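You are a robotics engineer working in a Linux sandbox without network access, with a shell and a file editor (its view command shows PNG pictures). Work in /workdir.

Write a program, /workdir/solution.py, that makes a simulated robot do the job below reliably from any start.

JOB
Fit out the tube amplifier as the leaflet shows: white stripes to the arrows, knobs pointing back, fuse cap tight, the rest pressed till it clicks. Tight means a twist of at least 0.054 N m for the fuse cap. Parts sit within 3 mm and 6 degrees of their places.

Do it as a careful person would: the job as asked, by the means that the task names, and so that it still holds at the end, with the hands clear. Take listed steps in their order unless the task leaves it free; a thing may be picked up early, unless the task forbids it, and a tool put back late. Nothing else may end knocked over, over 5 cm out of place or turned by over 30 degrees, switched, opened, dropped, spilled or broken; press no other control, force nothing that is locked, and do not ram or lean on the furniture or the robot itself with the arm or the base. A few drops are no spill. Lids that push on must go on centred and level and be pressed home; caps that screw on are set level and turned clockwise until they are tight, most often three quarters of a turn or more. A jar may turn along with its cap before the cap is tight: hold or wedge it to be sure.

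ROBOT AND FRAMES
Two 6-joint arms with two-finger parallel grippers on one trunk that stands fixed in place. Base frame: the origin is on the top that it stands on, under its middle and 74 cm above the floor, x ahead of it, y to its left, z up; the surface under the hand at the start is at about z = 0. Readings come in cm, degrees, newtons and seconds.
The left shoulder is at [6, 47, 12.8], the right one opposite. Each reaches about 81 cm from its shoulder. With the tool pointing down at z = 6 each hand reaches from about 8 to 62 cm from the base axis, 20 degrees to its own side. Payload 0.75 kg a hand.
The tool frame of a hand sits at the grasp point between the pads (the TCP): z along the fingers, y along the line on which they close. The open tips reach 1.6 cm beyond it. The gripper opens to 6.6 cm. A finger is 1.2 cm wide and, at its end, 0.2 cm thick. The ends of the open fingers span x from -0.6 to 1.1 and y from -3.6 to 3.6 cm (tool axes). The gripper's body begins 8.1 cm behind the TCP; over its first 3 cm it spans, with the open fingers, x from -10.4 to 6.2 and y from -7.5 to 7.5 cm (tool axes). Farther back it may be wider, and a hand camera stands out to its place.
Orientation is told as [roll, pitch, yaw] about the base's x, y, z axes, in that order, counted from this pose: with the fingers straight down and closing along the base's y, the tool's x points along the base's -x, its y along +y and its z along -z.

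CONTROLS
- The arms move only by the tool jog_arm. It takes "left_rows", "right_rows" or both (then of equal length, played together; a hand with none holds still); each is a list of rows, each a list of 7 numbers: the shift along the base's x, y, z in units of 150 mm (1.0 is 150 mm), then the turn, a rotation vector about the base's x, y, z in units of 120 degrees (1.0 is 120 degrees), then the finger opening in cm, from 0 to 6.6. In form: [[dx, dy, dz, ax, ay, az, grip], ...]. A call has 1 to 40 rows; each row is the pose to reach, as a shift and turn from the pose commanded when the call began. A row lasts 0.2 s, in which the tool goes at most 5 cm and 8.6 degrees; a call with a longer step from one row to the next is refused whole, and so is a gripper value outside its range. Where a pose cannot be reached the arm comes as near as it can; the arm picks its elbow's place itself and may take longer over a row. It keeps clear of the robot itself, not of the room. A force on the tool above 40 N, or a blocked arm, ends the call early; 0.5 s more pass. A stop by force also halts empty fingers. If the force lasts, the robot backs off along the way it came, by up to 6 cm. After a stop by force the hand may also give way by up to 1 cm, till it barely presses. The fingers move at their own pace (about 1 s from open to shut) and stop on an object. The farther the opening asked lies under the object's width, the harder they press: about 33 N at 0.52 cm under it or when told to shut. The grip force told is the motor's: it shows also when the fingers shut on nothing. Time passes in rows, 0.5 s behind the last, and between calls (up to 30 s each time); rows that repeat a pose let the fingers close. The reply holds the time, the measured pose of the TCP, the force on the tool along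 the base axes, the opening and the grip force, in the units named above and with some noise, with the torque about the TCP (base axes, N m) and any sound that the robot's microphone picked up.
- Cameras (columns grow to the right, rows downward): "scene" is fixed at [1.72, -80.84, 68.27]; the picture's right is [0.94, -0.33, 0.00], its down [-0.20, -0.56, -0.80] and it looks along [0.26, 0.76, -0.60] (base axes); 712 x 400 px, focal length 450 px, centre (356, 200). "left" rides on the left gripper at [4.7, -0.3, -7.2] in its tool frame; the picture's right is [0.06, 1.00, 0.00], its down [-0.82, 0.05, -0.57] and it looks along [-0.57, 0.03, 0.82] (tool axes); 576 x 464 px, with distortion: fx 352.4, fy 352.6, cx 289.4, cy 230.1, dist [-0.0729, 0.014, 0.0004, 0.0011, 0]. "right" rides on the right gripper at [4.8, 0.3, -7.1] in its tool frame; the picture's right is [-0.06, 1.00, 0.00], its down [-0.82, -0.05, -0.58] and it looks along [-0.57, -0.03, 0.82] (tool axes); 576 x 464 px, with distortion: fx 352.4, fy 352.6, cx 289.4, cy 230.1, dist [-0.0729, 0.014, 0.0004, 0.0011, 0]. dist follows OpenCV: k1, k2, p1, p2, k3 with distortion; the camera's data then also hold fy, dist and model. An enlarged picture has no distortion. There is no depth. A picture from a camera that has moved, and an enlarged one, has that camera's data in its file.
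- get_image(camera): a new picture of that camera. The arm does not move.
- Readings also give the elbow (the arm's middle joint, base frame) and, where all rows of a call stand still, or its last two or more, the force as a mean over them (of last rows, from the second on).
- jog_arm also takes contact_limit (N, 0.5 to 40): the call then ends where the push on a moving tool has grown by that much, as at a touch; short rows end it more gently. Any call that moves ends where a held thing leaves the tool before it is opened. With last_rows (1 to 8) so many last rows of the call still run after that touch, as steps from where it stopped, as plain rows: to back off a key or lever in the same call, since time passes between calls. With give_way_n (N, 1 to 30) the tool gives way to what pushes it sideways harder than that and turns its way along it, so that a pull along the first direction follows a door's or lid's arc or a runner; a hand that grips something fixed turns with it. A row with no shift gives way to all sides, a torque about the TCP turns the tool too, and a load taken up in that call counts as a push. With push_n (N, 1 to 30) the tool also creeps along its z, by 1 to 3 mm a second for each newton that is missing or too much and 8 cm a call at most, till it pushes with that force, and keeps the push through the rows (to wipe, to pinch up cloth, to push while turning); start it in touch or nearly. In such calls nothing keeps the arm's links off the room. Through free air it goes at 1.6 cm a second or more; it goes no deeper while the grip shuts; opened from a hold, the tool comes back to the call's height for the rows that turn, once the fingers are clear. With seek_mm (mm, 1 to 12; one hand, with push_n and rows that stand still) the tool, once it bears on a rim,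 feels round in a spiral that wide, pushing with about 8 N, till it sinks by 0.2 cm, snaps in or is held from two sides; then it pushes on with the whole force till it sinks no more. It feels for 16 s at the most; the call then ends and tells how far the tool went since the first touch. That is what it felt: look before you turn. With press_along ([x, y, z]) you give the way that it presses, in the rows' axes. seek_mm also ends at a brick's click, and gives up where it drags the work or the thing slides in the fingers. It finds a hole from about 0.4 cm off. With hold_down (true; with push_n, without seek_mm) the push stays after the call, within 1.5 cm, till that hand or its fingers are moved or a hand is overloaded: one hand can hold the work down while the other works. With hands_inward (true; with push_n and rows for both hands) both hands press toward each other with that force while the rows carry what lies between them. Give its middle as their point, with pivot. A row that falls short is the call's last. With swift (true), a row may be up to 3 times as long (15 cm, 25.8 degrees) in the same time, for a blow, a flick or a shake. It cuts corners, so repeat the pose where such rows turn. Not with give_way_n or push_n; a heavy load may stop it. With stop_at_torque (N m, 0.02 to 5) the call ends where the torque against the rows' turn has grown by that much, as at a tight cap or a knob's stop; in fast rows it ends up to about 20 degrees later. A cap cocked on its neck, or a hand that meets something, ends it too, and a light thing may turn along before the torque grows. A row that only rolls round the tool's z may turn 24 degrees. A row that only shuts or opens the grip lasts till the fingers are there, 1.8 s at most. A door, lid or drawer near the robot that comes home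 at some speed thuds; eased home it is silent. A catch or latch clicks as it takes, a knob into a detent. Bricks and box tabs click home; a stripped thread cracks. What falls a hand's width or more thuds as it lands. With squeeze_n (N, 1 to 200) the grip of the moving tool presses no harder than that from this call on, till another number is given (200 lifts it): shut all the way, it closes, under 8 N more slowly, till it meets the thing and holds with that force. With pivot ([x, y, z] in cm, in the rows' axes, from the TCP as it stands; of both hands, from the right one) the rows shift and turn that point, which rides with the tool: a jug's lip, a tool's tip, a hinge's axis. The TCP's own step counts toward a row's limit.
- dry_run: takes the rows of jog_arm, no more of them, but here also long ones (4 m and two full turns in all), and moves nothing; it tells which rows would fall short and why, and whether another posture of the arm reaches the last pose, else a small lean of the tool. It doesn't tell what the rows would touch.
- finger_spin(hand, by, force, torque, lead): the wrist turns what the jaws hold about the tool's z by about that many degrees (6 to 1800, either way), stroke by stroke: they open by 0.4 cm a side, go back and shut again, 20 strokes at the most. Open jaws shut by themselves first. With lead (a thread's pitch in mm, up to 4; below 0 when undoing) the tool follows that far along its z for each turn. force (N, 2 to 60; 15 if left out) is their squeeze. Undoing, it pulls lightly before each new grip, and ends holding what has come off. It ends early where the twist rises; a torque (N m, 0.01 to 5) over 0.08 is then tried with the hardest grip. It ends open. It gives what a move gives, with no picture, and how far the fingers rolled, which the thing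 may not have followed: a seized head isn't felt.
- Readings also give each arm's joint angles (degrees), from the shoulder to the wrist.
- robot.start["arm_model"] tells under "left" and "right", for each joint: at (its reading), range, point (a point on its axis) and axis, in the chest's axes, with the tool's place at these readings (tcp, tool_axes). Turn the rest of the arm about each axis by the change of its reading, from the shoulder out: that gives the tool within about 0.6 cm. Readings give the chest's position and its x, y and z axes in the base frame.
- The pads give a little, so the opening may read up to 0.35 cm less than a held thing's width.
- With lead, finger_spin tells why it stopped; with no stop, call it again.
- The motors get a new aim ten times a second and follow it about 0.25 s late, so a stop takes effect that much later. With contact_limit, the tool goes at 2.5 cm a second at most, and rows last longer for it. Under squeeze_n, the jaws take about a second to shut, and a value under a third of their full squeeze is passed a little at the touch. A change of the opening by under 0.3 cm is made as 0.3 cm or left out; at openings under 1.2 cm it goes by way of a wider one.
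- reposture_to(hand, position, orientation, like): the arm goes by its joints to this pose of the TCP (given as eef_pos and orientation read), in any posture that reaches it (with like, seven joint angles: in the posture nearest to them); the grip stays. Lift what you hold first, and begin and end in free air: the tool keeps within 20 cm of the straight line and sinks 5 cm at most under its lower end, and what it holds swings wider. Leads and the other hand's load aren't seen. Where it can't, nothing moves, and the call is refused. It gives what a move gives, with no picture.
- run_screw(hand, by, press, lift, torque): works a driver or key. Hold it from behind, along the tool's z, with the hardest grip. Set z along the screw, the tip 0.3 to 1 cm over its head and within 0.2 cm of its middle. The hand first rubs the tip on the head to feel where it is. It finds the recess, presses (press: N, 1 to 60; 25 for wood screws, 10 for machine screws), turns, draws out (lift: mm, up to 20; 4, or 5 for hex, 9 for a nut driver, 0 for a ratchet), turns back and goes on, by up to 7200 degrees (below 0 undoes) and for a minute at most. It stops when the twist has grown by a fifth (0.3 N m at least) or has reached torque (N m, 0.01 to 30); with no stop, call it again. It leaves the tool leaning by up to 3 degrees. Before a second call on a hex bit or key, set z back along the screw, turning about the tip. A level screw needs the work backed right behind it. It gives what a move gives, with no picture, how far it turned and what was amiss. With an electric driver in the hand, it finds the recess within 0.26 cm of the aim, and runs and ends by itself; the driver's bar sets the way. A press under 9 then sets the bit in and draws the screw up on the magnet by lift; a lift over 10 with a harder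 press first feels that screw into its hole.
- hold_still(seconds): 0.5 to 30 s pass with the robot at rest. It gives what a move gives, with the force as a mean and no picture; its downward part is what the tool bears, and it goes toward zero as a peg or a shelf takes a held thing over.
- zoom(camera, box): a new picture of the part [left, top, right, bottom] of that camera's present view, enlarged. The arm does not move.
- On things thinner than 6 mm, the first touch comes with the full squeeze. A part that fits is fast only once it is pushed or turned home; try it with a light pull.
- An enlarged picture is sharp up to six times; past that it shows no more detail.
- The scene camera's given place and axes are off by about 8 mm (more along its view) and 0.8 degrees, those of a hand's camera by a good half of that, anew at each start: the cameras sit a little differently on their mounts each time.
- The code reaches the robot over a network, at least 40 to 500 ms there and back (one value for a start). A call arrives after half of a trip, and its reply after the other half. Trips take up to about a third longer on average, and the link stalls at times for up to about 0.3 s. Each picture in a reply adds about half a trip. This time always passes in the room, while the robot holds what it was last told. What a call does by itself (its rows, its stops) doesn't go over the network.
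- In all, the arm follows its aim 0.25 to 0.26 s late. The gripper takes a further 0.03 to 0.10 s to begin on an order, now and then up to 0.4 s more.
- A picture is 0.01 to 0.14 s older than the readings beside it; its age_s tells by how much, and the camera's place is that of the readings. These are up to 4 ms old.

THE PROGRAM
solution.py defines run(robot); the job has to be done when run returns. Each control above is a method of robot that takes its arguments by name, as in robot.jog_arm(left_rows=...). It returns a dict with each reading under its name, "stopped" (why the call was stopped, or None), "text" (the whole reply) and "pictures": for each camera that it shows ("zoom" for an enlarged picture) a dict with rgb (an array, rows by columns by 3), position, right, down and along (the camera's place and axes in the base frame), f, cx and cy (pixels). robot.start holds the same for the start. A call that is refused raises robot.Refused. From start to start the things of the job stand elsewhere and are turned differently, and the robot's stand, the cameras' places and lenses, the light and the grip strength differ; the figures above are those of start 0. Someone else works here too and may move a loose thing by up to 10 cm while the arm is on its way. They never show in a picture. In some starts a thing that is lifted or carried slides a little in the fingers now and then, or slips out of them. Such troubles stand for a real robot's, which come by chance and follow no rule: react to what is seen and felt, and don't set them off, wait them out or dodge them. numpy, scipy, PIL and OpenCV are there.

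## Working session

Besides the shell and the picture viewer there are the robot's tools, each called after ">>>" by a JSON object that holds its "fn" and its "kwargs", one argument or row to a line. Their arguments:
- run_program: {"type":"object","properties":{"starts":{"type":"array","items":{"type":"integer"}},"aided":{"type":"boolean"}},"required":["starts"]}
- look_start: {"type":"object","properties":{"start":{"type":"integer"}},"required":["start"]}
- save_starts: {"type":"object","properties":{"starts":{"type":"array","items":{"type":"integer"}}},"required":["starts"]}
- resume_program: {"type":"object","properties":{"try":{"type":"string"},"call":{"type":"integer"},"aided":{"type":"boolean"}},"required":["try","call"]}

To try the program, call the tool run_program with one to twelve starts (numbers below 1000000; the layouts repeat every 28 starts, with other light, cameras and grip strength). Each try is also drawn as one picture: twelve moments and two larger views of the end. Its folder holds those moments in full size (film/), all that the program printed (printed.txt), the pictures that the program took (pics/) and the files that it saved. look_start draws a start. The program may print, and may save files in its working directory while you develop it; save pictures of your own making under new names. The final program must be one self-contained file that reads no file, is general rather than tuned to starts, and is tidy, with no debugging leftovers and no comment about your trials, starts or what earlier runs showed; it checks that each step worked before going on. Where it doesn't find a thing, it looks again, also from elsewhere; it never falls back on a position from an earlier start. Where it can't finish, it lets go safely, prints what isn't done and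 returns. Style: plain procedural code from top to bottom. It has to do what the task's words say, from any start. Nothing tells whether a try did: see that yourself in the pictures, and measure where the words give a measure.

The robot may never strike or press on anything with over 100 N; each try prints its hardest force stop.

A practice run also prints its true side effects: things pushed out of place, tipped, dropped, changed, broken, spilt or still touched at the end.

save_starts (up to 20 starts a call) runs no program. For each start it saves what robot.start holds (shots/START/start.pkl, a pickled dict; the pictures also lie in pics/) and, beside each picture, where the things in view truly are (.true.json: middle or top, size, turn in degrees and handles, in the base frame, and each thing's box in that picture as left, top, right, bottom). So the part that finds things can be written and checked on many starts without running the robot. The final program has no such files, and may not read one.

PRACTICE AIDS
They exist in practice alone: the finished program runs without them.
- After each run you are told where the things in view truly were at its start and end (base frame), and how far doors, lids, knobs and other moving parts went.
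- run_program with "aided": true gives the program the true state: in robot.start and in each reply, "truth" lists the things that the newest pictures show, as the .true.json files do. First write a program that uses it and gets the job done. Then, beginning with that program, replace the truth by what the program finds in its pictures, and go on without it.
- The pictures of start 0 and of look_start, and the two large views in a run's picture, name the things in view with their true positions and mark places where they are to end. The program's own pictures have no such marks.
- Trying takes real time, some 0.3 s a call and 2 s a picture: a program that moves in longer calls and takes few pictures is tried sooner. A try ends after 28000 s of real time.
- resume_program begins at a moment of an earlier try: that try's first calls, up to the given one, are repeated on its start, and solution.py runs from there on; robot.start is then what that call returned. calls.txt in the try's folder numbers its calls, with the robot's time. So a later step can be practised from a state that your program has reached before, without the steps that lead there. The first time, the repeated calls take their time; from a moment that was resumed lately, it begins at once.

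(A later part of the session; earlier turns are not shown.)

```bash
cd /workdir; sed -n 1,420p solution.py
```

```text
"""Fit out the tube amplifier with two arms and their hand cameras.

The arms are first calibrated on the lettering of the chassis and the table is surveyed. Each part is
then found, picked up, passed to the other hand where reach or grasp ask for it, measured in the
fingers, pressed or screwed home and checked. Lengths are in cm, angles in radians, poses 4x4 matrices.
"""
import itertools

import cv2
import numpy as np
from scipy.sparse.csgraph import dijkstra
from scipy.spatial.transform import Rotation

DEG = np.pi / 180
X, Y, Z = 0, 1, 2
HANDS = ('left', 'right')
OTHER = {'left': 'right', 'right': 'left'}
RANDOM = np.random.default_rng(1)
cv2.setNumThreads(1)

world = {}  # all that is known about the robot and the table; filled in by begin()


class Setback(Exception):
    """A step did not work out; the message tells what was seen or felt."""


# ---------------------------------------------------------------- poses

def turn(axis, angle):
    """Rotation about a coordinate axis; an array of angles gives an array of poses."""
    angle = np.asarray(angle, float)
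    pose = np.zeros(angle.shape + (4, 4)) + np.eye(4)
    i, j = (axis + 1) % 3, (axis + 2) % 3
    pose[..., i, i] = pose[..., j, j] = np.cos(angle)
    pose[..., j, i] = np.sin(angle)
    pose[..., i, j] = -np.sin(angle)
    return pose


def shift(x, y, z):
    offset = np.stack(np.broadcast_arrays(x, y, z), -1)
    pose = np.zeros(offset.shape[:-1] + (4, 4)) + np.eye(4)
    pose[..., :3, 3] = offset
    return pose


def frame(rotation, origin):
    pose = np.zeros(np.shape(rotation)[:-2] + (4, 4)) + np.eye(4)
    pose[..., :3, :3] = rotation
    pose[..., :3, 3] = origin
    return pose


def inverse(pose):
    back = np.swapaxes(pose[..., :3, :3], -1, -2)
    return frame(back, -(back @ pose[..., :3, 3:])[..., 0])


def nudge(step):
    """Pose from six numbers: a rotation vector and a shift."""
    step = np.asarray(step, float)
    return frame(Rotation.from_rotvec(step[..., :3]).as_matrix(), step[..., 3:])


def rotation_vector(pose):
    return Rotation.from_matrix(pose[..., :3, :3]).as_rotvec()


def difference(a, b):
    """Rotation vector and shift, in base axes, that lead from pose a to pose b."""
    return np.concatenate([rotation_vector(b @ inverse(a)), b[..., :3, 3] - a[..., :3, 3]], -1)


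def apply(pose, points):
    """Points (n, 3) carried by one pose or by each of an array of poses."""
    points = np.asarray(points, float)
    if points.ndim == 1:
        return pose[..., :3, :3] @ points + pose[..., :3, 3]
    return points @ np.swapaxes(pose[..., :3, :3], -1, -2) + pose[..., None, :3, 3]


def length(vectors):
    return np.sqrt(np.square(vectors).sum(-1))


def unit(vectors):
    return vectors / np.maximum(length(vectors), 1e-9)[..., None]


def wrap(angle):
    return (angle + np.pi) % (2 * np.pi) - np.pi


def heading(vector):
    return np.arctan2(vector[..., Y], vector[..., X])


def angle_between(a, b):
    return np.arccos(np.clip((unit(a) * unit(b)).sum(-1), -1, 1))


def grid(*values):
    """All combinations of the values, as one flat array for each."""
    return [a.ravel() for a in np.meshgrid(*values, indexing='ij')]


def solve(residuals, size, rounds=6, outlier=2.0, start=None):
    """Robust Gauss-Newton fit of parameters with a unit normal prior; gives them and their covariance."""
    values = np.zeros(size) if start is None else start
    for _ in range(rounds):
        now = residuals(values)
        slope = np.array([residuals(values + 1e-3 * e) - now for e in np.eye(size)]).T / 1e-3
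        weight = 1 / (1 + (now / outlier) ** 2)
        normal = slope.T @ (slope * weight[:, None]) + np.eye(size)
        values = values - np.linalg.solve(normal, slope.T @ (weight * now) + values)
    return values, np.linalg.inv(normal)


# ---------------------------------------------------------------- kinematics

UPPER_ARM, ELBOW_STEP, FOREARM, HAND_LENGTH = 30.0, 5.955, 30.0, 19.97
SHOULDER = {'left': np.array([6, 47, 12.8]), 'right': np.array([6, -47, 12.8])}
JOINT_SIGN = {'left': np.array([-1, 1, 1, -1, 1, -1]), 'right': np.ones(6)}
JOINT_LOW = np.array([-150, -98, 21, -168, 12, -168]) * DEG
JOINT_HIGH = np.array([150, 66, 170, 168, 107, 168]) * DEG
JOINT_PLAY = np.array([0.2, 0.17, 0.17, 0.15, 0.1, 0.26]) * DEG  # the friction band of unloaded joints
JOINT_STIFFNESS = np.array([75, 230, 190, 40, 75, 22])  # N m per radian
FINGERS_DOWN = turn(Y, np.pi)


def links(hand, q):
    """Poses of upper arm, forearm and tool as the motors would tell them."""
    upper = shift(*SHOULDER[hand]) @ turn(Z, q[..., 0]) @ turn(Y, q[..., 1])
    fore = upper @ shift(ELBOW_STEP, 0, UPPER_ARM) @ turn(Y, q[..., 2])
    wrist = fore @ shift(0, 0, FOREARM) @ turn(Z, q[..., 3]) @ turn(Y, q[..., 4]) @ turn(Z, q[..., 5])
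    return upper, fore, wrist @ shift(0, 0, HAND_LENGTH)


def true_links(hand, q):
    """Like links, but with what the calibration has found."""
    arm = world[hand]
    upper, fore, tool = (arm['base'] @ link for link in links(hand, q + arm['offset']))
    return upper, fore, tool @ arm['fingers']


def tool_pose(hand, q=None):
    """Where the tool truly is at these joint readings, or now."""
    return true_links(hand, world[hand]['q'] if q is None else q)[2]


def joints_for(hand, pose):
    """Joint readings that bring the tool truly to the pose, and whether they are within reach."""
    pose = inverse(world[hand]['base']) @ pose @ inverse(world[hand]['fingers'])
    wrist = pose[..., :3, 3] - HAND_LENGTH * pose[..., :3, 2] - SHOULDER[hand]
    upper, lean = np.hypot(UPPER_ARM, ELBOW_STEP), np.arctan2(ELBOW_STEP, UPPER_ARM)
    cosine = (length(wrist) ** 2 - upper ** 2 - FOREARM ** 2) / (2 * upper * FOREARM)
    bend = np.arccos(np.clip(cosine, -1, 1))
    waist = heading(wrist)
    shoulder = (np.arctan2(length(wrist[..., :2]), wrist[..., Z]) - lean
                - np.arctan2(FOREARM * np.sin(bend), upper + FOREARM * np.cos(bend)))
    local = turn(Y, -shoulder - bend - lean) @ turn(Z, -waist) @ pose
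    q = np.stack([waist, shoulder, bend + lean, heading(local[..., :3, 2]), np.arccos(np.clip(local[..., 2, 2], -1, 1)),
                  np.arctan2(local[..., 2, 1], -local[..., 2, 0])], -1) - world[hand]['offset']
    return q, joint_margin(q) > 0


def joint_margin(q):
    """How far the joints are from the nearest of their stops."""
    return np.minimum(q - JOINT_LOW, JOINT_HIGH - q).min(-1)


def refine_joints(hand, q, told, precision):
    """Sharpen coarse joint readings with the finer tool pose that is told beside them."""
    def residuals(step):
        return difference(links(hand, q + step * 0.3 * DEG)[2], told) / np.repeat(precision, 3)
    return q + solve(residuals, 6, rounds=2, outlier=1e6)[0] * 0.3 * DEG


# ---------------------------------------------------------------- room to move

OPEN = 6.6
FINGER_TIP = 1.6
RAIL_BALLS = [(side * (1.4 - 0.11 * abs(y)) - 0.15, y, -8.7, 1.5) for side in (-1, 1) for y in np.linspace(-6.3, 6.3, 7)]
BODY_BALLS = np.array(RAIL_BALLS + [(x, y, -8.05, 0.8) for x in (-1.25, 0.95) for y in (-6.85, 6.85)] + [
    (5, 0, -8.4, 1.3), (3, 0, -9.2, 1.3), (-8.8, -0.8, -11.3, 2.9), (-8.8, 0.8, -11.3, 2.9), (-5, 0, -12.5, 2),
    (0, 0, -12.5, 3.3), (0, 0, -16.5, 3)], float)
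UPPER_BALLS = np.array([(0, 0, z, 4) for z in (5, 11, 17, 23, 29)], float)
FORE_BALLS = np.c_[np.zeros((7, 2)), (30, 26, 22, 17, 12, 6, 0), (4.2, 4, 3.7, 3.7, 4, 5, 5.5)]
ARM_BALL_COUNT = len(FORE_BALLS) + len(UPPER_BALLS)
TABLE_LEFT = 59  # a wall may stand right behind this edge
AMPLE = 4.0  # wider gaps than this are not told apart


def finger_balls(opening, dense=False):
    """Both fingers as balls (x, y, z, radius) in the tool frame."""
    height = np.array([0.15, 0.55, 1.1, 1.8, 2.7, 3.9, 5.3, 6.8, 8.4])
    radius = np.array([0.15, 0.22, 0.32, 0.45, 0.6, 0.78, 0.95, 0.95, 0.9])
    if dense:
        height, radius = (np.interp(np.arange(0, 8.1, 0.25), np.arange(9), values) for values in (height, radius))
    across = np.minimum(0.65 + 0.3 * height, 2.75) - radius
    rails = np.linspace(-1, 1, 5 if dense else 3)
    return np.vstack([np.c_[0.1 + rail * across, side * (opening / 2 + 0.08 * height + radius), FINGER_TIP - height, radius]
                      [:4 if rail == 0 and not dense else None] for side in (-1, 1) for rail in rails])


def gripper_balls(opening):
    return np.vstack([finger_balls(opening), BODY_BALLS])


def carry(pose, balls):
    """Balls carried by one pose or by each of an array of poses."""
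    centres = apply(pose, balls[:, :3])
    return np.concatenate([centres, np.broadcast_to(balls[:, 3:], centres.shape[:-1] + (1,))], -1)


def arm_balls(hand, q=None, opening=None, load=None):
    """An arm as balls in the base frame: its load, its gripper, its forearm and its upper arm."""
    upper, fore, tool = true_links(hand, world[hand]['q'] if q is None else q)
    front = gripper_balls(world[hand]['width'] if opening is None else opening)
    front = front if load is None else np.vstack([load, front])
    return np.concatenate([carry(tool, front), carry(fore, FORE_BALLS), carry(upper, UPPER_BALLS)], -2)


def box(pose, half):
    return {'pose': pose, 'into': inverse(pose), 'half': np.array(half, float), 'round': False}


def cylinder(pose, radius, low, high):
    return dict(box(pose @ shift(0, 0, (low + high) / 2), (radius, radius, (high - low) / 2)), round=True)


def distance_to(solid, points):
    """Signed distance of points from a box or cylinder."""
    local = np.abs(points @ solid['into'][:3, :3].T + solid['into'][:3, 3])
    if solid['round']:
        local[..., X] = np.hypot(local[..., X], local[..., Y])
        local[..., Y] = -1e3
    local -= solid['half']
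    x, y, z = local[..., X], local[..., Y], local[..., Z]
    outside = np.sqrt(np.maximum(x, 0) ** 2 + np.maximum(y, 0) ** 2 + np.maximum(z, 0) ** 2)
    return outside + np.minimum(np.maximum(np.maximum(x, y), z), 0)


def gap_to_solids(balls, solids):
    """Least distance of each set of balls from the solids."""
    gap = np.full(balls.shape[:-1], AMPLE)
    centres, radius = balls[..., :3].reshape(-1, 3), balls[..., 3].ravel()
    lowest = centres[:, Z] - radius - AMPLE
    for solid in solids:
        extent = np.abs(solid['pose'][:3, :3]) @ solid['half']
        near = np.flatnonzero(lowest < solid['pose'][Z, 3] + extent[Z])
        for axis in (X, Y):
            near = near[np.abs(centres[near, axis] - solid['pose'][axis, 3]) < extent[axis] + radius[near] + AMPLE]
        gap.flat[near] = np.minimum(gap.flat[near], distance_to(solid, centres[near]) - radius[near])
    return gap.min(-1)


def gap_at(points, solids):
    return gap_to_solids(np.concatenate([points, 0 * points[..., :1]], -1)[..., None, :], solids)


def gap_between(a, b):
    """Least distance between sets of balls; leading dimensions broadcast."""
    a, b = a.astype(np.float32), b.astype(np.float32)
    square = (np.square(a[..., :3]).sum(-1)[..., None] + np.square(b[..., :3]).sum(-1)[..., None, :]
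              - 2 * a[..., :3] @ np.swapaxes(b[..., :3], -1, -2))
    return (np.sqrt(np.maximum(square, 0)) - a[..., 3, None] - b[..., None, :, 3]).min((-1, -2))


def gap_between_arms(a, b):
    """Least distance between two arms, less the extra berth that the robot gives its forearms."""
    a, b = a.copy(), b.copy()
    a[..., -ARM_BALL_COUNT:, 3] += world['berth']
    b[..., -ARM_BALL_COUNT:, 3] += world['berth']
    return gap_between(a, b)


def robot_stand():
    """The arms' pedestals and the post between them."""
    solids = [cylinder(np.eye(4), 5.2, 0, 5.5), cylinder(np.eye(4), 4.2, 0, 13), cylinder(shift(-12, 0, 0), 9, 54, 76),
              cylinder(shift(0.5, 0, 11) @ turn(Y, -21 * DEG), 3.5, 0, 55)]
    for x, y, _ in SHOULDER.values():
        solids += [cylinder(shift(x, y, 0), 11, 0, 1), cylinder(shift(x, y, 0), 6.5, 0, 17),
                   box(shift(x - 12, y, 2.5), (9, 6, 2.5))]
    return solids


def surroundings(without=()):
    """Everything on the table as boxes and cylinders, leaving out the given parts."""
    solids = robot_stand() + world['fixtures'] + (chassis_solids(world['chassis']) if world['calibrated'] else [])
    for part in world['parts']:
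        if part['holder'] is None and not any(part is other for other in without):
            solids += part_solids(part['kind'], part['pose'])
    return solids


def load_of(hand):
    """The held part as balls in the tool frame, if there is one."""
    for part in world['parts']:
        if part['holder'] == hand:
            return carry(part['in_tool'], part_balls(part['kind']))
    return None


def clearance(hand, q, solids, opening=None, load=None, other=True):
    """Least distance of an arm from the solids, the table, itself and the other arm, for each row of q."""
    opening = world[hand]['width'] if opening is None else opening
    gaps, barred = [], cylinder(shift(*SHOULDER[hand][:2], 0), 11.9, -5, 10.3)  # the robot keeps its hand out of this
    for some in np.array_split(q.reshape(-1, 6), q.size // 1200 + 1):
        balls = arm_balls(hand, some, opening, load)
        front, _, behind = np.split(balls, [-2 - ARM_BALL_COUNT, 2 - ARM_BALL_COUNT], axis=1)  # the wrist lies between
        walls = np.min([world['back'] - balls[..., X], TABLE_LEFT - balls[..., Y], balls[..., Z]], 0) - balls[..., 3]
        found = [walls.min(-1), gap_to_solids(balls[:, :-len(UPPER_BALLS)], solids), gap_between(front, behind) - 1,
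                 gap_to_solids(carry(links(hand, some)[2], gripper_balls(opening)), [barred])]
        if other:
            found.append(gap_between_arms(balls, arm_balls(OTHER[hand], load=load_of(OTHER[hand]))))
        gaps.append(np.min(found, 0))
    return np.concatenate(gaps).reshape(q.shape[:-1])


# ---------------------------------------------------------------- motion

REST = np.array([0, -40, 110, 0, 100, 0]) * DEG
REST_ROWS = 4  # rows that the joints need to creep to their aim
WAY_MARGIN = 1.5  # how far a travelling arm keeps from everything


def take_readings(reply):
    """Note where the arms are and what was heard; a part that has left the fingers is a setback."""
    for hand in HANDS:
        arm = world[hand]
        q = np.array(reply[hand + '_joint angles'])[[0, 1, 3, 4, 5, 6]] * DEG * JOINT_SIGN[hand]
        told = frame(Rotation.from_euler('xyz', reply[hand + '_orientation'], degrees=True).as_matrix()
                     @ FINGERS_DOWN[:3, :3], reply[hand + '_eef_pos'])
        arm['q'] = refine_joints(hand, q, told, (0.05 * DEG, 0.01))
        arm['width'] = reply[hand + '_width']
        arm['force'] = np.array(reply[hand + '_force'])
    heard = reply.get('heard', '')
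    if 'snap' in heard or 'pop' in heard:  # a part that has snapped in pops when it comes out again
        world['clicked'] = heard.rfind('snap') > heard.rfind('pop')
    for part in world['parts']:
        if part['holder'] is not None and world[part['holder']]['width'] < 0.5 * part['width']:
            forget(part)
            raise Setback(f"the {part['kind']} slipped out of the fingers")
    return reply


def forget(part):
    """Note where a part has got away; it may now lie anywhere."""
    world['lost'][part['kind']] = pose_of(part)[:3, 3] * (1, 1, 0)
    world['parts'] = [other for other in world['parts'] if other is not part]


def sag_at(q):
    """How far the soft joints give under the arm's weight."""
    fore = q[..., 1] + q[..., 2]
    hand_reach = np.sin(fore) * np.cos(q[..., 4]) + np.cos(fore) * np.sin(q[..., 4]) * np.cos(q[..., 3])
    elbow = 0.55 * np.sin(fore) + 0.11 * hand_reach
    sag = np.zeros(q.shape)
    sag[..., 1], sag[..., 2] = elbow + np.sin(q[..., 1] + 0.2), 1.15 * elbow
    return sag * DEG


def within_play(q, lead):
    """As much of a lead as the joints' friction, which grows with their load, can hold back."""
    play = JOINT_PLAY + 0.42 * np.abs(sag_at(q))
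    return np.clip(lead, -play, play)


def command_for(hand, q, lead):
    """The pose to command so that the joints come to rest at q."""
    return links(hand, q + lead - sag_at(q))[2]


def jog(hand, path, strain=None, **options):
    """Command a list of joint positions, each joint leading by its play in the way that it goes.

    `strain` is how far beyond that the joints are commanded in order to push on something.
    """
    arm = world[hand]
    leads = [arm['lead']]
    for q, step in zip(path, np.diff([arm['q']] + list(path), axis=0)):
        leads.append(within_play(q, leads[-1] + 8 * step))
    ramp = np.minimum(np.arange(1, len(path) + 1) / max(len(path) - 2, 1), 1)[:, None]
    beyond = leads[1:] + arm['strain'] + ramp * ((0 if strain is None else strain) - arm['strain'])
    steps = difference(command_for(hand, arm['q'], arm['lead'] + arm['strain']), command_for(hand, np.array(path), beyond))
    rows = np.c_[steps[:, 3:] / 15, steps[:, :3] / (120 * DEG), np.full(len(steps), arm['grip'])]
    arm.update(lead=np.zeros(6), strain=np.zeros(6))
    reply = take_readings(world['robot'].jog_arm(**{hand + '_rows': rows.tolist()}, **options))
    reply['cut_short'] = bool(reply['stopped']) or 'out of reach' in reply['text']
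    if not reply['cut_short']:
        arm['lead'] = within_play(arm['q'], path[-1] + leads[-1] - arm['q'])
        arm['strain'] = (path[-1] + beyond[-1] - arm['q'] - arm['lead']) * (strain is not None)
    return reply


def strain_for(hand, point, force):
    """How far the soft joints have to be commanded beyond where they are to bear on a point with a force."""
    q, riding = world[hand]['q'], apply(inverse(tool_pose(hand)), point)
    levers = (apply(tool_pose(hand, q + 1e-4 * np.eye(6)), riding) - point) / 1e-4
    return levers @ force / 100 / JOINT_STIFFNESS


def in_steps(hand, start, goal, stride):
    """Joint positions on the straight way from start (left out) to goal, at most a stride of the tool apart."""
    fine = start + (goal - start) * np.linspace(0, 1, 21)[:, None]
    tools = links(hand, fine)[2]
    steps = difference(tools[:-1], tools[1:])
    count = int(20 * max(length(steps[:, 3:]).max() / stride, length(steps[:, :3]).max() / (6.5 * DEG))) + 1
    return start + (goal - start) * np.linspace(0, 1, count + 1)[1:, None]


def go_towards(hand, goal):
    """Go to a joint position in a straight line, as far as the robot lets the arm; gives the last reply."""
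    for _ in range(8):
        path = list(in_steps(hand, world[hand]['q'], goal, 3.5))
        reply = jog(hand, [(world[hand]['q'] + path[0]) / 2] + path[:24] + path[:24][-1:] * REST_ROWS)
        if reply['stopped']:
            raise Setback(f"the {hand} arm was stopped: {reply['stopped']}")
```

>>> {"fn": "run_program", "kwargs": {
  "starts": [300,301,302,303,304,305,306,307,308,309]
}}

```text
start 300: the program ran to its end; ended at 3510 s after 1271 calls; force stops 0; side effects: none; picture: runs/061_start300/film.png
truly, at the start (base frame, cm): amplifier chassis middle [19.1, -3.6, 5.9], turned 100.0 degrees; filter capacitor middle [23.3, 39.4, 1.8], turned -67.0 degrees; brown-based rectifier tube middle [11.7, 24.8, 2.1], turned 117.0 degrees; black-based power tube middle [51.9, 24.5, 1.6], turned -137.0 degrees; black-based power tube middle [41.9, 18.5, 1.6], turned 158.0 degrees; small preamp tube middle [40.2, 7.3, 1.0], turned -178.0 degrees; small preamp tube middle [17.7, 21.3, 1.0], turned 155.0 degrees; tube shield middle [26.5, -36.5, 1.4], turned -162.0 degrees; tube shield middle [37.0, -9.5, 1.4], turned 172.0 degrees; fuse cap middle [22.0, -29.3, 1.4], turned 21.0 degrees; pilot lamp jewel middle [38.0, -1.1, 0.9], turned 140.0 degrees; pointer knob middle [42.6, -20.1, 1.0], turned -76.0 degrees; pointer knob middle [5.5, -30.0, 1.0], turned -169.0 degrees; drilled tube block middle [29.0, 24.5, 1.0], turned -90.0 degrees; amplifier leaflet middle [56.7, -3.7, 13.3], turned -91.0 degrees
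truly, at the end (base frame, cm): amplifier chassis middle [19.1, -3.6, 5.9], turned 100.0 degrees; filter capacitor middle [10.6, 5.1, 9.5], turned 103.0 degrees; brown-based rectifier tube middle [17.1, 9.1, 11.3], turned 101.0 degrees; black-based power tube middle [18.2, 2.4, 10.1], turned 100.0 degrees; black-based power tube middle [19.3, -3.9, 10.1], turned 100.0 degrees; small preamp tube middle [20.4, -10.2, 8.1], turned 34.0 degrees; tube shield middle [20.4, -10.2, 8.2], turned 176.0 degrees; tube shield middle [21.4, -16.1, 8.2], turned -65.0 degrees; fuse cap middle [23.9, 8.6, 7.4], turned 108.0 degrees; pilot lamp jewel middle [25.1, 1.5, 6.3], turned -108.0 degrees; pointer knob middle [27.5, -13.8, 6.6], turned 100.0 degrees; pointer knob middle [26.3, -6.4, 6.6], turned 100.0 degrees; drilled tube block middle [29.0, 24.5, 1.0], turned -90.0 degrees
All parts are fitted.

start 301: the program ran to its end; ended at 2925 s after 1173 calls; force stops 0; side effects: none; picture: runs/061_start301/film.png
truly, at the start (base frame, cm): amplifier chassis middle [38.8, -8.4, 5.9], turned -92.0 degrees; glass fuse middle [26.5, 19.5, 2.0], turned -90.0 degrees; filter capacitor middle [13.6, 17.3, 1.8], turned 94.0 degrees; brown-based rectifier tube middle [19.6, 5.5, 2.1], turned -68.0 degrees; black-based power tube middle [27.1, 34.2, 1.6], turned 117.0 degrees; black-based power tube middle [7.2, 28.2, 1.6], turned 130.0 degrees; small preamp tube middle [45.0, 20.0, 1.0], turned -8.0 degrees; tube shield middle [23.7, -36.2, 1.4], turned -155.0 degrees; tube shield middle [38.9, -46.7, 1.4], turned 14.0 degrees; pilot lamp jewel middle [13.1, -17.4, 0.9], turned -173.0 degrees; pointer knob middle [41.8, -31.6, 1.0], turned -70.0 degrees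; pointer knob middle [31.7, -33.4, 1.0], turned -147.0 degrees; drilled tube block middle [34.0, 19.5, 1.0], turned -90.0 degrees; amplifier leaflet middle [64.2, -20.2, 13.3], turned -84.0 degrees
truly, at the end (base frame, cm): amplifier chassis middle [38.8, -8.4, 5.9], turned -92.0 degrees; filter capacitor middle [45.2, -18.6, 9.5], turned -92.0 degrees; brown-based rectifier tube middle [38.1, -21.2, 11.3], turned -91.0 degrees; black-based power tube middle [38.6, -8.0, 10.1], turned -93.0 degrees; black-based power tube middle [38.3, -14.4, 10.1], turned -93.0 degrees; small preamp tube middle [38.8, -1.6, 8.1], turned 18.0 degrees; tube shield middle [39.0, 4.4, 8.2], turned 149.0 degrees; tube shield middle [38.8, -1.6, 8.2], turned 178.0 degrees; fuse cap middle [31.6, -19.3, 7.4], turned -37.0 degrees; pilot lamp jewel middle [31.8, -12.1, 6.3], turned 58.0 degrees; pointer knob middle [32.3, -4.1, 6.6], turned -91.0 degrees; pointer knob middle [32.6, 3.4, 6.6], turned -91.0 degrees; drilled tube block middle [34.1, 19.4, 1.0], turned -90.0 degrees
All parts are fitted.

start 302: the program ran to its end; ended at 3173 s after 1316 calls; force stops 0; side effects: none; picture: runs/061_start302/film.png
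truly, at the start (base frame, cm): amplifier chassis middle [35.6, -0.8, 5.9], turned 178.0 degrees; filter capacitor middle [11.7, 15.1, 1.8], turned -31.0 degrees; brown-based rectifier tube middle [49.5, 15.2, 2.1], turned 61.0 degrees; black-based power tube middle [45.7, 33.3, 1.6], turned -63.0 degrees; black-based power tube middle [31.0, 33.8, 1.6], turned -85.0 degrees; small preamp tube middle [47.2, 23.1, 1.0], turned 112.0 degrees; small preamp tube middle [25.7, 39.3, 1.0], turned 87.0 degrees; tube shield middle [29.1, -18.9, 1.4], turned 119.0 degrees; tube shield middle [15.4, -16.3, 1.4], turned -12.0 degrees; fuse cap middle [32.1, -40.5, 1.4], turned 126.0 degrees; pilot lamp jewel middle [50.9, -25.5, 0.9], turned 129.0 degrees; pointer knob middle [36.6, -25.5, 1.0], turned 149.0 degrees; pointer knob middle [34.3, -48.6, 1.0], turned 148.0 degrees; drilled tube block middle [34.0, 19.5, 1.0], turned -90.0 degrees; amplifier leaflet middle [66.9, -7.0, 13.3], turned -91.0 degrees
truly, at the end (base frame, cm): amplifier chassis middle [35.6, -0.8, 5.9], turned 178.0 degrees; filter capacitor middle [25.4, -7.3, 9.5], turned 178.0 degrees; brown-based rectifier tube middle [22.8, -0.2, 11.3], turned 178.0 degrees; black-based power tube middle [29.6, -0.4, 10.1], turned 174.0 degrees; black-based power tube middle [36.0, -0.6, 10.1], turned 178.0 degrees; tube shield middle [48.4, -1.0, 8.2], turned 43.0 degrees; tube shield middle [42.4, -0.8, 8.2], turned -92.0 degrees; fuse cap middle [24.6, 6.3, 7.4], turned 43.0 degrees; pilot lamp jewel middle [31.8, 6.1, 6.3], turned -137.0 degrees; pointer knob middle [39.8, 5.7, 6.6], turned -180.0 degrees; pointer knob middle [47.3, 5.4, 6.6], turned 178.0 degrees; drilled tube block middle [33.9, 19.5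, 1.0], turned -90.0 degrees
All parts are fitted.

start 303: the program ran to its end; ended at 2980 s after 1241 calls; force stops 0; side effects: none; picture: runs/061_start303/film.png
truly, at the start (base frame, cm): amplifier chassis middle [31.3, 2.8, 5.9], turned -91.0 degrees; glass fuse middle [30.3, 32.8, 2.0], turned -93.0 degrees; filter capacitor middle [22.2, 38.1, 1.7], turned 86.0 degrees; brown-based rectifier tube middle [10.5, 17.0, 2.1], turned -172.0 degrees; black-based power tube middle [48.6, 42.9, 1.9], turned 111.0 degrees; black-based power tube middle [47.5, 2.2, 1.6], turned -44.0 degrees; small preamp tube middle [29.3, 43.3, 1.1], turned -2.0 degrees; small preamp tube middle [48.8, 22.9, 1.0], turned 62.0 degrees; tube shield middle [39.0, -23.7, 1.4], turned -82.0 degrees; tube shield middle [48.7, -16.0, 1.4], turned 165.0 degrees; pilot lamp jewel middle [31.9, -22.1, 0.9], turned 26.0 degrees; pointer knob middle [15.6, -9.6, 1.0], turned -116.0 degrees; pointer knob middle [20.1, -18.6, 1.0], turned 85.0 degrees; drilled tube block middle [37.8, 32.4, 1.0], turned -93.0 degrees; amplifier leaflet middle [65.5, 3.4, 13.3], turned -96.0 degrees
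truly, at the end (base frame, cm): amplifier chassis middle [31.3, 2.8, 5.9], turned -91.0 degrees; filter capacitor middle [37.9, -7.3, 9.5], turned -93.0 degrees; brown-based rectifier tube middle [30.8, -10.0, 11.3], turned -90.0 degrees; black-based power tube middle [31.1, 3.2, 10.1], turned -91.0 degrees; black-based power tube middle [31.0, -3.2, 10.1], turned -92.0 degrees; small preamp tube middle [31.2, 9.6, 8.1], turned 164.0 degrees; tube shield middle [31.2, 9.6, 8.2], turned -166.0 degrees; tube shield middle [31.3, 15.6, 8.2], turned 74.0 degrees; fuse cap middle [24.3, -8.2, 7.4], turned -48.0 degrees; pilot lamp jewel middle [24.4, -1.0, 6.3], turned -62.0 degrees; pointer knob middle [24.8, 7.0, 6.6], turned -91.0 degrees; pointer knob middle [24.9, 14.5, 6.6], turned -92.0 degrees; drilled tube block middle [37.8, 32.4, 1.0], turned -93.0 degrees
All parts are fitted.

start 304: the program ran to its end; ended at 3312 s after 1238 calls; force stops 0; side effects: none; picture: runs/061_start304/film.png
truly, at the start (base frame, cm): amplifier chassis middle [32.5, 2.0, 5.9], turned -90.0 degrees; glass fuse middle [26.5, 29.5, 2.0], turned -90.0 degrees; filter capacitor middle [14.7, 33.2, 1.8], turned -30.0 degrees; brown-based rectifier tube middle [53.7, 38.0, 2.1], turned 21.0 degrees; black-based power tube middle [21.7, 29.5, 1.6], turned -179.0 degrees; black-based power tube middle [47.3, 6.7, 1.6], turned 7.0 degrees; small preamp tube middle [27.2, 42.2, 1.0], turned 89.0 degrees; small preamp tube middle [25.5, 21.1, 1.0], turned 3.0 degrees; tube shield middle [17.7, -31.5, 1.4], turned 173.0 degrees; tube shield middle [14.4, -7.6, 1.4], turned -34.0 degrees; fuse cap middle [45.4, -40.8, 1.4], turned -22.0 degrees; pilot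 lamp jewel middle [30.7, -34.8, 0.9], turned -116.0 degrees; pointer knob middle [37.7, -17.6, 1.0], turned 158.0 degrees; pointer knob middle [30.7, -23.4, 1.0], turned 102.0 degrees; drilled tube block middle [34.0, 29.5, 1.0], turned -90.0 degrees; amplifier leaflet middle [64.7, 5.9, 13.3], turned -91.0 degrees
truly, at the end (base frame, cm): amplifier chassis middle [32.5, 2.0, 5.9], turned -90.0 degrees; filter capacitor middle [39.3, -8.0, 9.5], turned -91.0 degrees; brown-based rectifier tube middle [32.3, -10.8, 11.3], turned -90.0 degrees; black-based power tube middle [32.3, 2.4, 10.1], turned -91.0 degrees; black-based power tube middle [32.3, -4.0, 10.1], turned -90.0 degrees; small preamp tube middle [32.3, 8.8, 8.1], turned -15.0 degrees; tube shield middle [32.3, 14.8, 8.2], turned 73.0 degrees; tube shield middle [32.3, 8.8, 8.2], turned -180.0 degrees; fuse cap middle [25.7, -9.2, 7.4], turned -78.0 degrees; pilot lamp jewel middle [25.7, -2.0, 6.3], turned -106.0 degrees; pointer knob middle [25.9, 6.0, 6.6], turned -89.0 degrees; pointer knob middle [25.9, 13.5, 6.6], turned -88.0 degrees; drilled tube block middle [33.9, 29.6, 1.0], turned -91.0 degrees
preamp: the left arm fell short of its aim
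All parts are fitted.

start 305: the program ran to its end; ended at 3677 s after 1467 calls; force stops 1, the hardest at 43 N; side effects: none; picture: runs/061_start305/film.png
truly, at the start (base frame, cm): amplifier chassis middle [30.2, 13.4, 5.9], turned -91.0 degrees; filter capacitor middle [21.9, 54.8, 1.8], turned 106.0 degrees; brown-based rectifier tube middle [48.3, 18.9, 2.1], turned -7.0 degrees; black-based power tube middle [48.7, 25.9, 1.6], turned 76.0 degrees; black-based power tube middle [27.9, 52.1, 1.6], turned -90.0 degrees; small preamp tube middle [41.6, 47.7, 1.0], turned 153.0 degrees; small preamp tube middle [18.6, 38.9, 1.0], turned 87.0 degrees; tube shield middle [7.1, -10.2, 1.4], turned -174.0 degrees; tube shield middle [48.0, 1.8, 1.4], turned -71.0 degrees; fuse cap middle [16.2, 5.8, 1.4], turned -103.0 degrees; pilot lamp jewel middle [22.0, -18.9, 0.9], turned 84.0 degrees; pointer knob middle [33.4, -13.0, 1.0], turned -44.0 degrees; pointer knob middle [18.4, -13.7, 1.0], turned 107.0 degrees; drilled tube block middle [29.5, 38.5, 1.0], turned -90.0 degrees; amplifier leaflet middle [65.9, 8.9, 13.3], turned -86.0 degrees
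truly, at the end (base frame, cm): amplifier chassis middle [30.2, 13.4, 5.9], turned -91.0 degrees; filter capacitor middle [36.9, 3.2, 9.5], turned -93.0 degrees; brown-based rectifier tube middle [29.7, 0.6, 11.3], turned -91.0 degrees; black-based power tube middle [30.0, 13.8, 10.1], turned -92.0 degrees; black-based power tube middle [29.8, 7.4, 10.1], turned -91.0 degrees; small preamp tube middle [30.2, 26.2, 8.1], turned 102.0 degrees; tube shield middle [30.2, 26.2, 8.2], turned 73.0 degrees; tube shield middle [30.1, 20.2, 8.2], turned -61.0 degrees; fuse cap middle [23.1, 2.4, 7.4], turned 24.0 degrees; pilot lamp jewel middle [23.3, 9.6, 6.3], turned 152.0 degrees; pointer knob middle [23.6, 17.5, 6.6], turned -91.0 degrees; pointer knob middle [23.8, 25.0, 6.6], turned -95.0 degrees; drilled tube block middle [29.3, 38.5, 1.0], turned -90.0 degrees
All parts are fitted.

start 306: the program ran to its end; ended at 2877 s after 1156 calls; force stops 0; side effects: none; picture: runs/061_start306/film.png
truly, at the start (base frame, cm): amplifier chassis middle [20.1, -8.5, 5.9], turned -92.0 degrees; filter capacitor middle [45.7, 21.6, 1.8], turned -179.0 degrees; brown-based rectifier tube middle [51.5, 14.5, 2.1], turned -166.0 degrees; black-based power tube middle [36.4, 8.1, 1.6], turned -107.0 degrees; black-based power tube middle [42.2, -14.1, 1.6], turned 23.0 degrees; small preamp tube middle [26.0, 33.3, 1.0], turned 19.0 degrees; small preamp tube middle [44.2, -8.5, 1.0], turned -49.0 degrees; tube shield middle [38.0, -30.5, 1.4], turned 19.0 degrees; tube shield middle [7.4, -29.3, 1.4], turned 164.0 degrees; fuse cap middle [54.9, -42.4, 1.4], turned 157.0 degrees; pilot lamp jewel middle [35.4, -23.4, 0.9], turned -150.0 degrees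; pointer knob middle [39.7, -4.0, 1.0], turned -111.0 degrees; pointer knob middle [24.0, -43.0, 1.0], turned -99.0 degrees; drilled tube block middle [31.5, 21.3, 1.0], turned -106.0 degrees; amplifier leaflet middle [65.2, -15.2, 13.3], turned -89.0 degrees
truly, at the end (base frame, cm): amplifier chassis middle [20.1, -8.5, 5.9], turned -92.0 degrees; filter capacitor middle [26.6, -18.8, 9.5], turned -93.0 degrees; brown-based rectifier tube middle [19.4, -21.3, 11.3], turned -92.0 degrees; black-based power tube middle [19.9, -8.1, 10.1], turned -91.0 degrees; black-based power tube middle [19.7, -14.5, 10.1], turned -93.0 degrees; small preamp tube middle [20.1, -1.7, 8.1], turned 163.0 degrees; tube shield middle [20.4, 4.3, 8.2], turned 118.0 degrees; tube shield middle [20.1, -1.7, 8.2], turned 177.0 degrees; fuse cap middle [12.9, -19.5, 7.4], turned 118.0 degrees; pilot lamp jewel middle [13.2, -12.3, 6.3], turned -122.0 degrees; pointer knob middle [13.7, -4.3, 6.6], turned -91.0 degrees; pointer knob middle [13.9, 3.2, 6.6], turned -92.0 degrees; drilled tube block middle [31.5, 21.3, 1.0], turned -106.0 degrees
All parts are fitted.

start 307: the program ran to its end; ended at 3198 s after 1288 calls; force stops 0; side effects: none; picture: runs/061_start307/film.png
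truly, at the start (base frame, cm): amplifier chassis middle [18.8, -3.7, 5.9], turned -94.0 degrees; filter capacitor middle [28.2, 35.7, 1.8], turned 91.0 degrees; brown-based rectifier tube middle [3.5, 26.6, 2.1], turned -127.0 degrees; black-based power tube middle [36.6, 14.4, 1.6], turned 98.0 degrees; black-based power tube middle [35.7, 2.0, 1.6], turned -166.0 degrees; small preamp tube middle [13.8, 15.9, 1.0], turned -133.0 degrees; small preamp tube middle [37.0, 22.0, 1.0], turned -35.0 degrees; tube shield middle [11.3, -34.3, 1.4], turned 5.0 degrees; tube shield middle [30.7, -25.6, 1.4], turned 46.0 degrees; fuse cap middle [29.7, -35.8, 1.4], turned -87.0 degrees; pilot lamp jewel middle [25.3, -43.0, 0.9], turned 5.0 degrees; pointer knob middle [2.3, -22.4, 1.0], turned -121.0 degrees; pointer knob middle [9.3, -26.2, 1.0], turned 57.0 degrees; amplifier leaflet middle [55.4, 8.0, 13.3], turned -86.0 degrees; drilled tube block middle [24.0, 24.5, 1.0], turned -90.0 degrees
truly, at the end (base frame, cm): amplifier chassis middle [18.8, -3.7, 5.9], turned -94.0 degrees; filter capacitor middle [24.8, -14.2, 9.5], turned -97.0 degrees; brown-based rectifier tube middle [17.6, -16.5, 11.3], turned -95.0 degrees; black-based power tube middle [18.6, -3.3, 10.1], turned -93.0 degrees; black-based power tube middle [18.2, -9.7, 10.1], turned -94.0 degrees; small preamp tube middle [19.1, 3.1, 8.1], turned -95.0 degrees; tube shield middle [19.1, 3.1, 8.2], turned -19.0 degrees; tube shield middle [19.6, 9.0, 8.2], turned 129.0 degrees; fuse cap middle [11.2, -14.4, 7.4], turned -175.0 degrees; pilot lamp jewel middle [11.7, -7.2, 6.3], turned 12.0 degrees; pointer knob middle [13.1, 8.2, 6.6], turned -94.0 degrees; pointer knob middle [12.5, 0.7, 6.6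], turned -94.0 degrees; drilled tube block middle [24.0, 24.5, 1.0], turned -90.0 degrees
All parts are fitted.

start 308: the program ran to its end; ended at 3110 s after 1203 calls; force stops 0; side effects: none; picture: runs/061_start308/film.png
truly, at the start (base frame, cm): amplifier chassis middle [26.2, -7.9, 5.9], turned -90.0 degrees; filter capacitor middle [3.2, 14.8, 1.8], turned 171.0 degrees; brown-based rectifier tube middle [29.6, 37.3, 2.1], turned -75.0 degrees; black-based power tube middle [44.5, 12.7, 1.6], turned 1.0 degrees; black-based power tube middle [43.8, -3.6, 1.6], turned -173.0 degrees; small preamp tube middle [23.8, 42.3, 1.0], turned 7.0 degrees; small preamp tube middle [42.8, 29.4, 1.0], turned 47.0 degrees; tube shield middle [27.4, -33.0, 1.4], turned 84.0 degrees; tube shield middle [37.3, -44.6, 1.4], turned -74.0 degrees; pilot lamp jewel middle [4.3, -12.3, 0.9], turned 55.0 degrees; pointer knob middle [41.9, -19.4, 1.0], turned 128.0 degrees; pointer knob middle [17.4, -30.4, 1.0], turned -108.0 degrees; drilled tube block middle [29.0, 24.5, 1.0], turned -90.0 degrees; amplifier leaflet middle [59.9, -2.6, 13.3], turned -89.0 degrees
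truly, at the end (base frame, cm): amplifier chassis middle [26.2, -7.9, 5.9], turned -90.0 degrees; filter capacitor middle [32.8, -18.0, 9.5], turned -91.0 degrees; brown-based rectifier tube middle [25.9, -20.7, 11.3], turned -90.0 degrees; black-based power tube middle [26.0, -7.5, 10.1], turned -90.0 degrees; black-based power tube middle [25.9, -13.9, 10.1], turned -91.0 degrees; small preamp tube middle [26.0, -1.1, 8.1], turned 23.0 degrees; tube shield middle [26.0, 4.9, 8.2], turned 90.0 degrees; tube shield middle [26.0, -1.1, 8.2], turned 164.0 degrees; pilot lamp jewel middle [19.3, -11.9, 6.3], turned -123.0 degrees; pointer knob middle [19.6, -3.9, 6.6], turned -89.0 degrees; pointer knob middle [19.6, 3.6, 6.6], turned -90.0 degrees; drilled tube block middle [29.0, 24.5, 1.0], turned -90.0 degrees
preamp: the preamp is not where it was
All parts are fitted.

start 309: the program ran to its end; ended at 2952 s after 1183 calls; force stops 0; side effects: none; picture: runs/061_start309/film.png
truly, at the start (base frame, cm): amplifier chassis middle [22.5, -8.0, 5.9], turned -90.0 degrees; filter capacitor middle [8.6, 30.9, 1.8], turned -49.0 degrees; brown-based rectifier tube middle [37.1, -5.8, 2.1], turned -132.0 degrees; black-based power tube middle [39.3, 1.3, 1.6], turned -138.0 degrees; black-based power tube middle [40.4, 15.3, 1.6], turned -104.0 degrees; small preamp tube middle [38.2, 6.5, 1.0], turned 8.0 degrees; small preamp tube middle [30.8, 33.0, 1.0], turned -134.0 degrees; tube shield middle [37.4, -26.4, 1.4], turned -163.0 degrees; tube shield middle [42.9, -45.6, 1.4], turned -82.0 degrees; fuse cap middle [45.1, -35.8, 1.4], turned -107.0 degrees; pilot lamp jewel middle [9.4, -24.0, 0.9], turned 140.0 degrees; pointer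 knob middle [20.0, -29.5, 1.0], turned 65.0 degrees; pointer knob middle [22.1, -42.6, 1.0], turned 107.0 degrees; drilled tube block middle [22.5, 20.1, 1.0], turned -67.0 degrees
truly, at the end (base frame, cm): amplifier chassis middle [22.5, -8.0, 5.9], turned -90.0 degrees; filter capacitor middle [29.3, -18.0, 9.5], turned -91.0 degrees; brown-based rectifier tube middle [22.3, -20.8, 11.3], turned -91.0 degrees; black-based power tube middle [22.3, -14.0, 10.1], turned -90.0 degrees; black-based power tube middle [22.3, -7.6, 10.1], turned -91.0 degrees; small preamp tube middle [22.3, -1.2, 8.1], turned 31.0 degrees; tube shield middle [22.3, -1.2, 8.2], turned 30.0 degrees; tube shield middle [22.3, 4.8, 8.2], turned -165.0 degrees; fuse cap middle [15.7, -19.2, 7.4], turned -28.0 degrees; pilot lamp jewel middle [15.7, -12.0, 6.3], turned -24.0 degrees; pointer knob middle [15.9, 3.5, 6.6], turned -89.0 degrees; pointer knob middle [15.9, -4.0, 6.6], turned -90.0 degrees; drilled tube block middle [22.5, 20.1, 1.0], turned -67.0 degrees
All parts are fitted.
```

```bash
cd /workdir; diff solution.py backup/final_16.py && echo same; ls runs/061_start308 runs/061_start308/film; cat dev/pm.py; ls runs/061_start308/pics | wc -l; ls runs/061_start308/pics | tail -30; head -5 runs/061_start308/calls.txt; grep -n -i "stop" runs/061_start305/calls.txt | head
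```

```text
same
runs/061_start308:
calls.txt
film
film.png
pics
printed.txt
solution.py

runs/061_start308/film:
00_0s.png
01_62s.png
02_119s.png
03_284s.png
04_456s.png
05_706s.png
06_977s.png
07_1207s.png
08_1503s.png
09_2082s.png
10_2568s.png
11_3110s.png
"""pm.py RUN first last [cols] [w]: montage of the program's pictures"""
import sys,glob,cv2,numpy as np
run,a,b=sys.argv[1],int(sys.argv[2]),int(sys.argv[3]); cols=int(sys.argv[4]) if len(sys.argv)>4 else 6; w=int(sys.argv[5]) if len(sys.argv)>5 else 220
F=[f for f in sorted(glob.glob(f'/workdir/runs/{run}/pics/*zoom.png'),key=lambda f:int(f.split('/')[-1].split('_')[0])) if a<=int(f.split('/')[-1].split('_')[0])<=b]
I=[cv2.putText(cv2.resize(cv2.imread(f),(w,w*464//576),interpolation=cv2.INTER_AREA),f.split('/')[-1].split('_')[0],(3,14),0,.5,(0,255,255),1) for f in F]
I+=[0*I[0]]*(-len(I)%cols); cv2.imwrite('/workdir/view/a.png',np.vstack([np.hstack(I[i:i+cols]) for i in range(0,len(I),cols)]))
370
759_zoom.json
759_zoom.png
792_zoom.json
792_zoom.png
794_zoom.json
794_zoom.png
798_zoom.json
798_zoom.png
809_zoom.json
809_zoom.png
815_zoom.json
815_zoom.png
816_zoom.json
816_zoom.png
839_zoom.json
839_zoom.png
843_zoom.json
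843_zoom.png
845_zoom.json
845_zoom.png
850_zoom.json
850_zoom.png
854_zoom.json
854_zoom.png
869_zoom.json
869_zoom.png
872_zoom.json
872_zoom.png
873_zoom.json
873_zoom.png
1 4.3 s jog_arm
2 9.3 s jog_arm
3 12.8 s jog_arm
4 16.7 s jog_arm
5 19.1 s jog_arm
```

View /workdir/runs/061_start308/film.png

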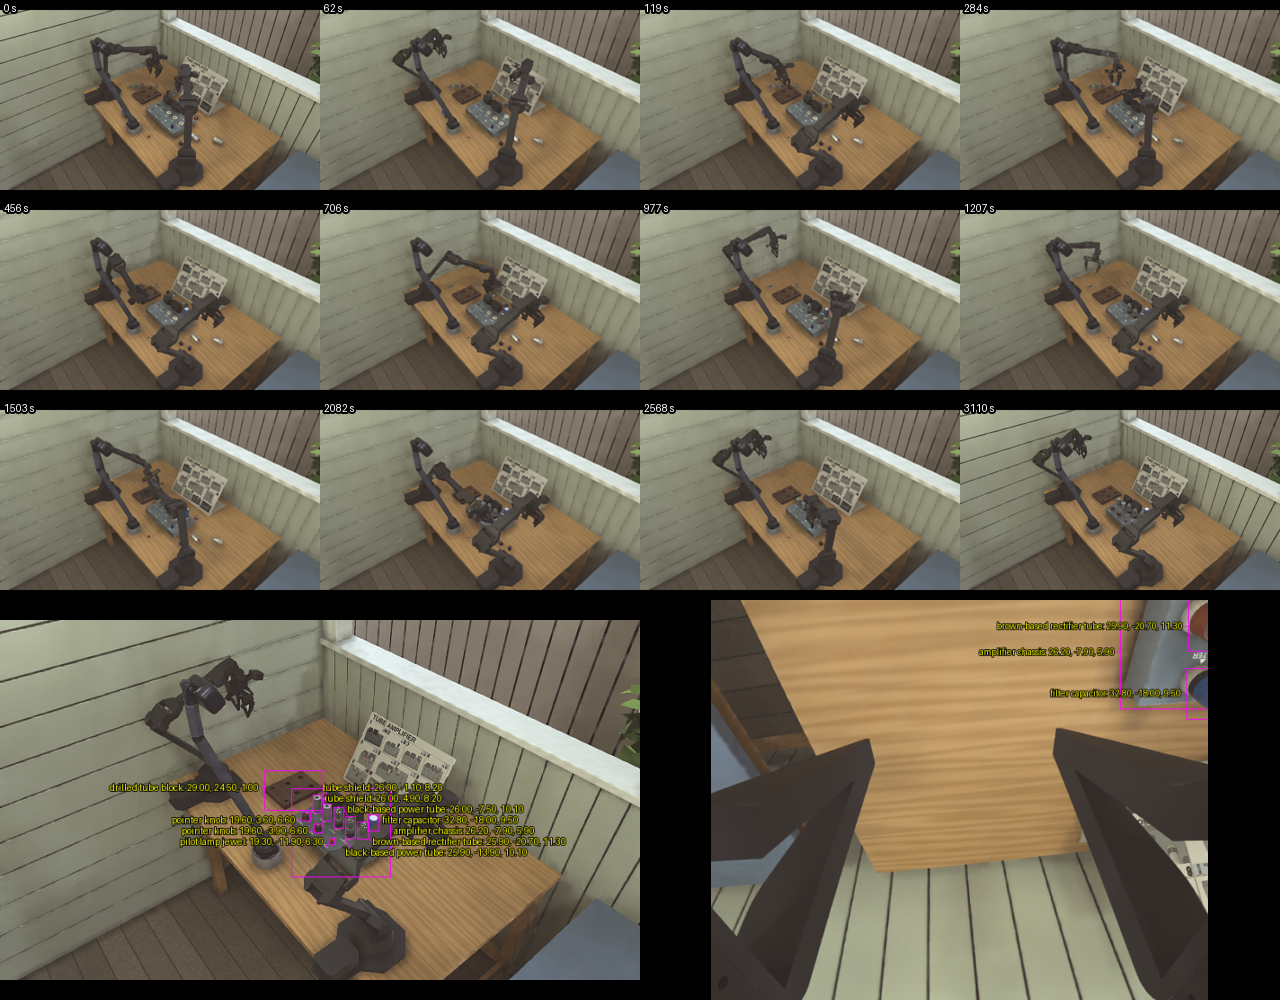

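```bash
cd /workdir; grep -n -E "finger_spin|zoom" runs/061_start308/calls.txt | awk '{print $1,$2,$4}' | tail -45 | tr '\n' ';'; echo; rm -f view/a.png; python3 dev/pm.py 061_start308 930 1210 7 200; ls view/a.png; grep -v -E "jog_arm$|zoom$|get_image$|hold_still$" runs/061_start305/calls.txt | head -20
```

```text
731:731 1995.4 zoom;735:735 2005.0 zoom;746:746 2038.8 zoom;752:752 2058.4 zoom;753:753 2058.8 zoom;775:775 2113.9 zoom;779:779 2125.7 zoom;781:781 2132.5 zoom;786:786 2144.5 zoom;790:790 2159.4 zoom;804:804 2198.6 zoom;807:807 2206.1 zoom;808:808 2206.4 zoom;1012:1012 2643.3 zoom;1015:1015 2650.1 zoom;1017:1017 2654.9 zoom;1019:1019 2661.5 zoom;1022:1022 2668.1 zoom;1036:1036 2705.1 zoom;1040:1040 2717.5 zoom;1041:1041 2717.9 zoom;1062:1062 2764.7 zoom;1066:1066 2774.7 zoom;1069:1069 2784.8 zoom;1082:1082 2815.5 zoom;1088:1088 2832.3 zoom;1089:1089 2832.7 zoom;1117:1117 2892.8 zoom;1119:1119 2898.3 zoom;1122:1122 2910.0 zoom;1124:1124 2915.1 zoom;1127:1127 2923.8 zoom;1141:1141 2959.0 zoom;1145:1145 2969.4 zoom;1146:1146 2969.8 zoom;1175:1175 3033.5 zoom;1177:1177 3038.8 zoom;1182:1182 3051.2 zoom;1185:1185 3059.0 zoom;1187:1187 3062.9 zoom;1189:1189 3067.8 zoom;1193:1193 3078.3 zoom;1195:1195 3085.2 zoom;1197:1197 3088.4 zoom;1200:1200 3098.1 zoom;
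view/a.png
```

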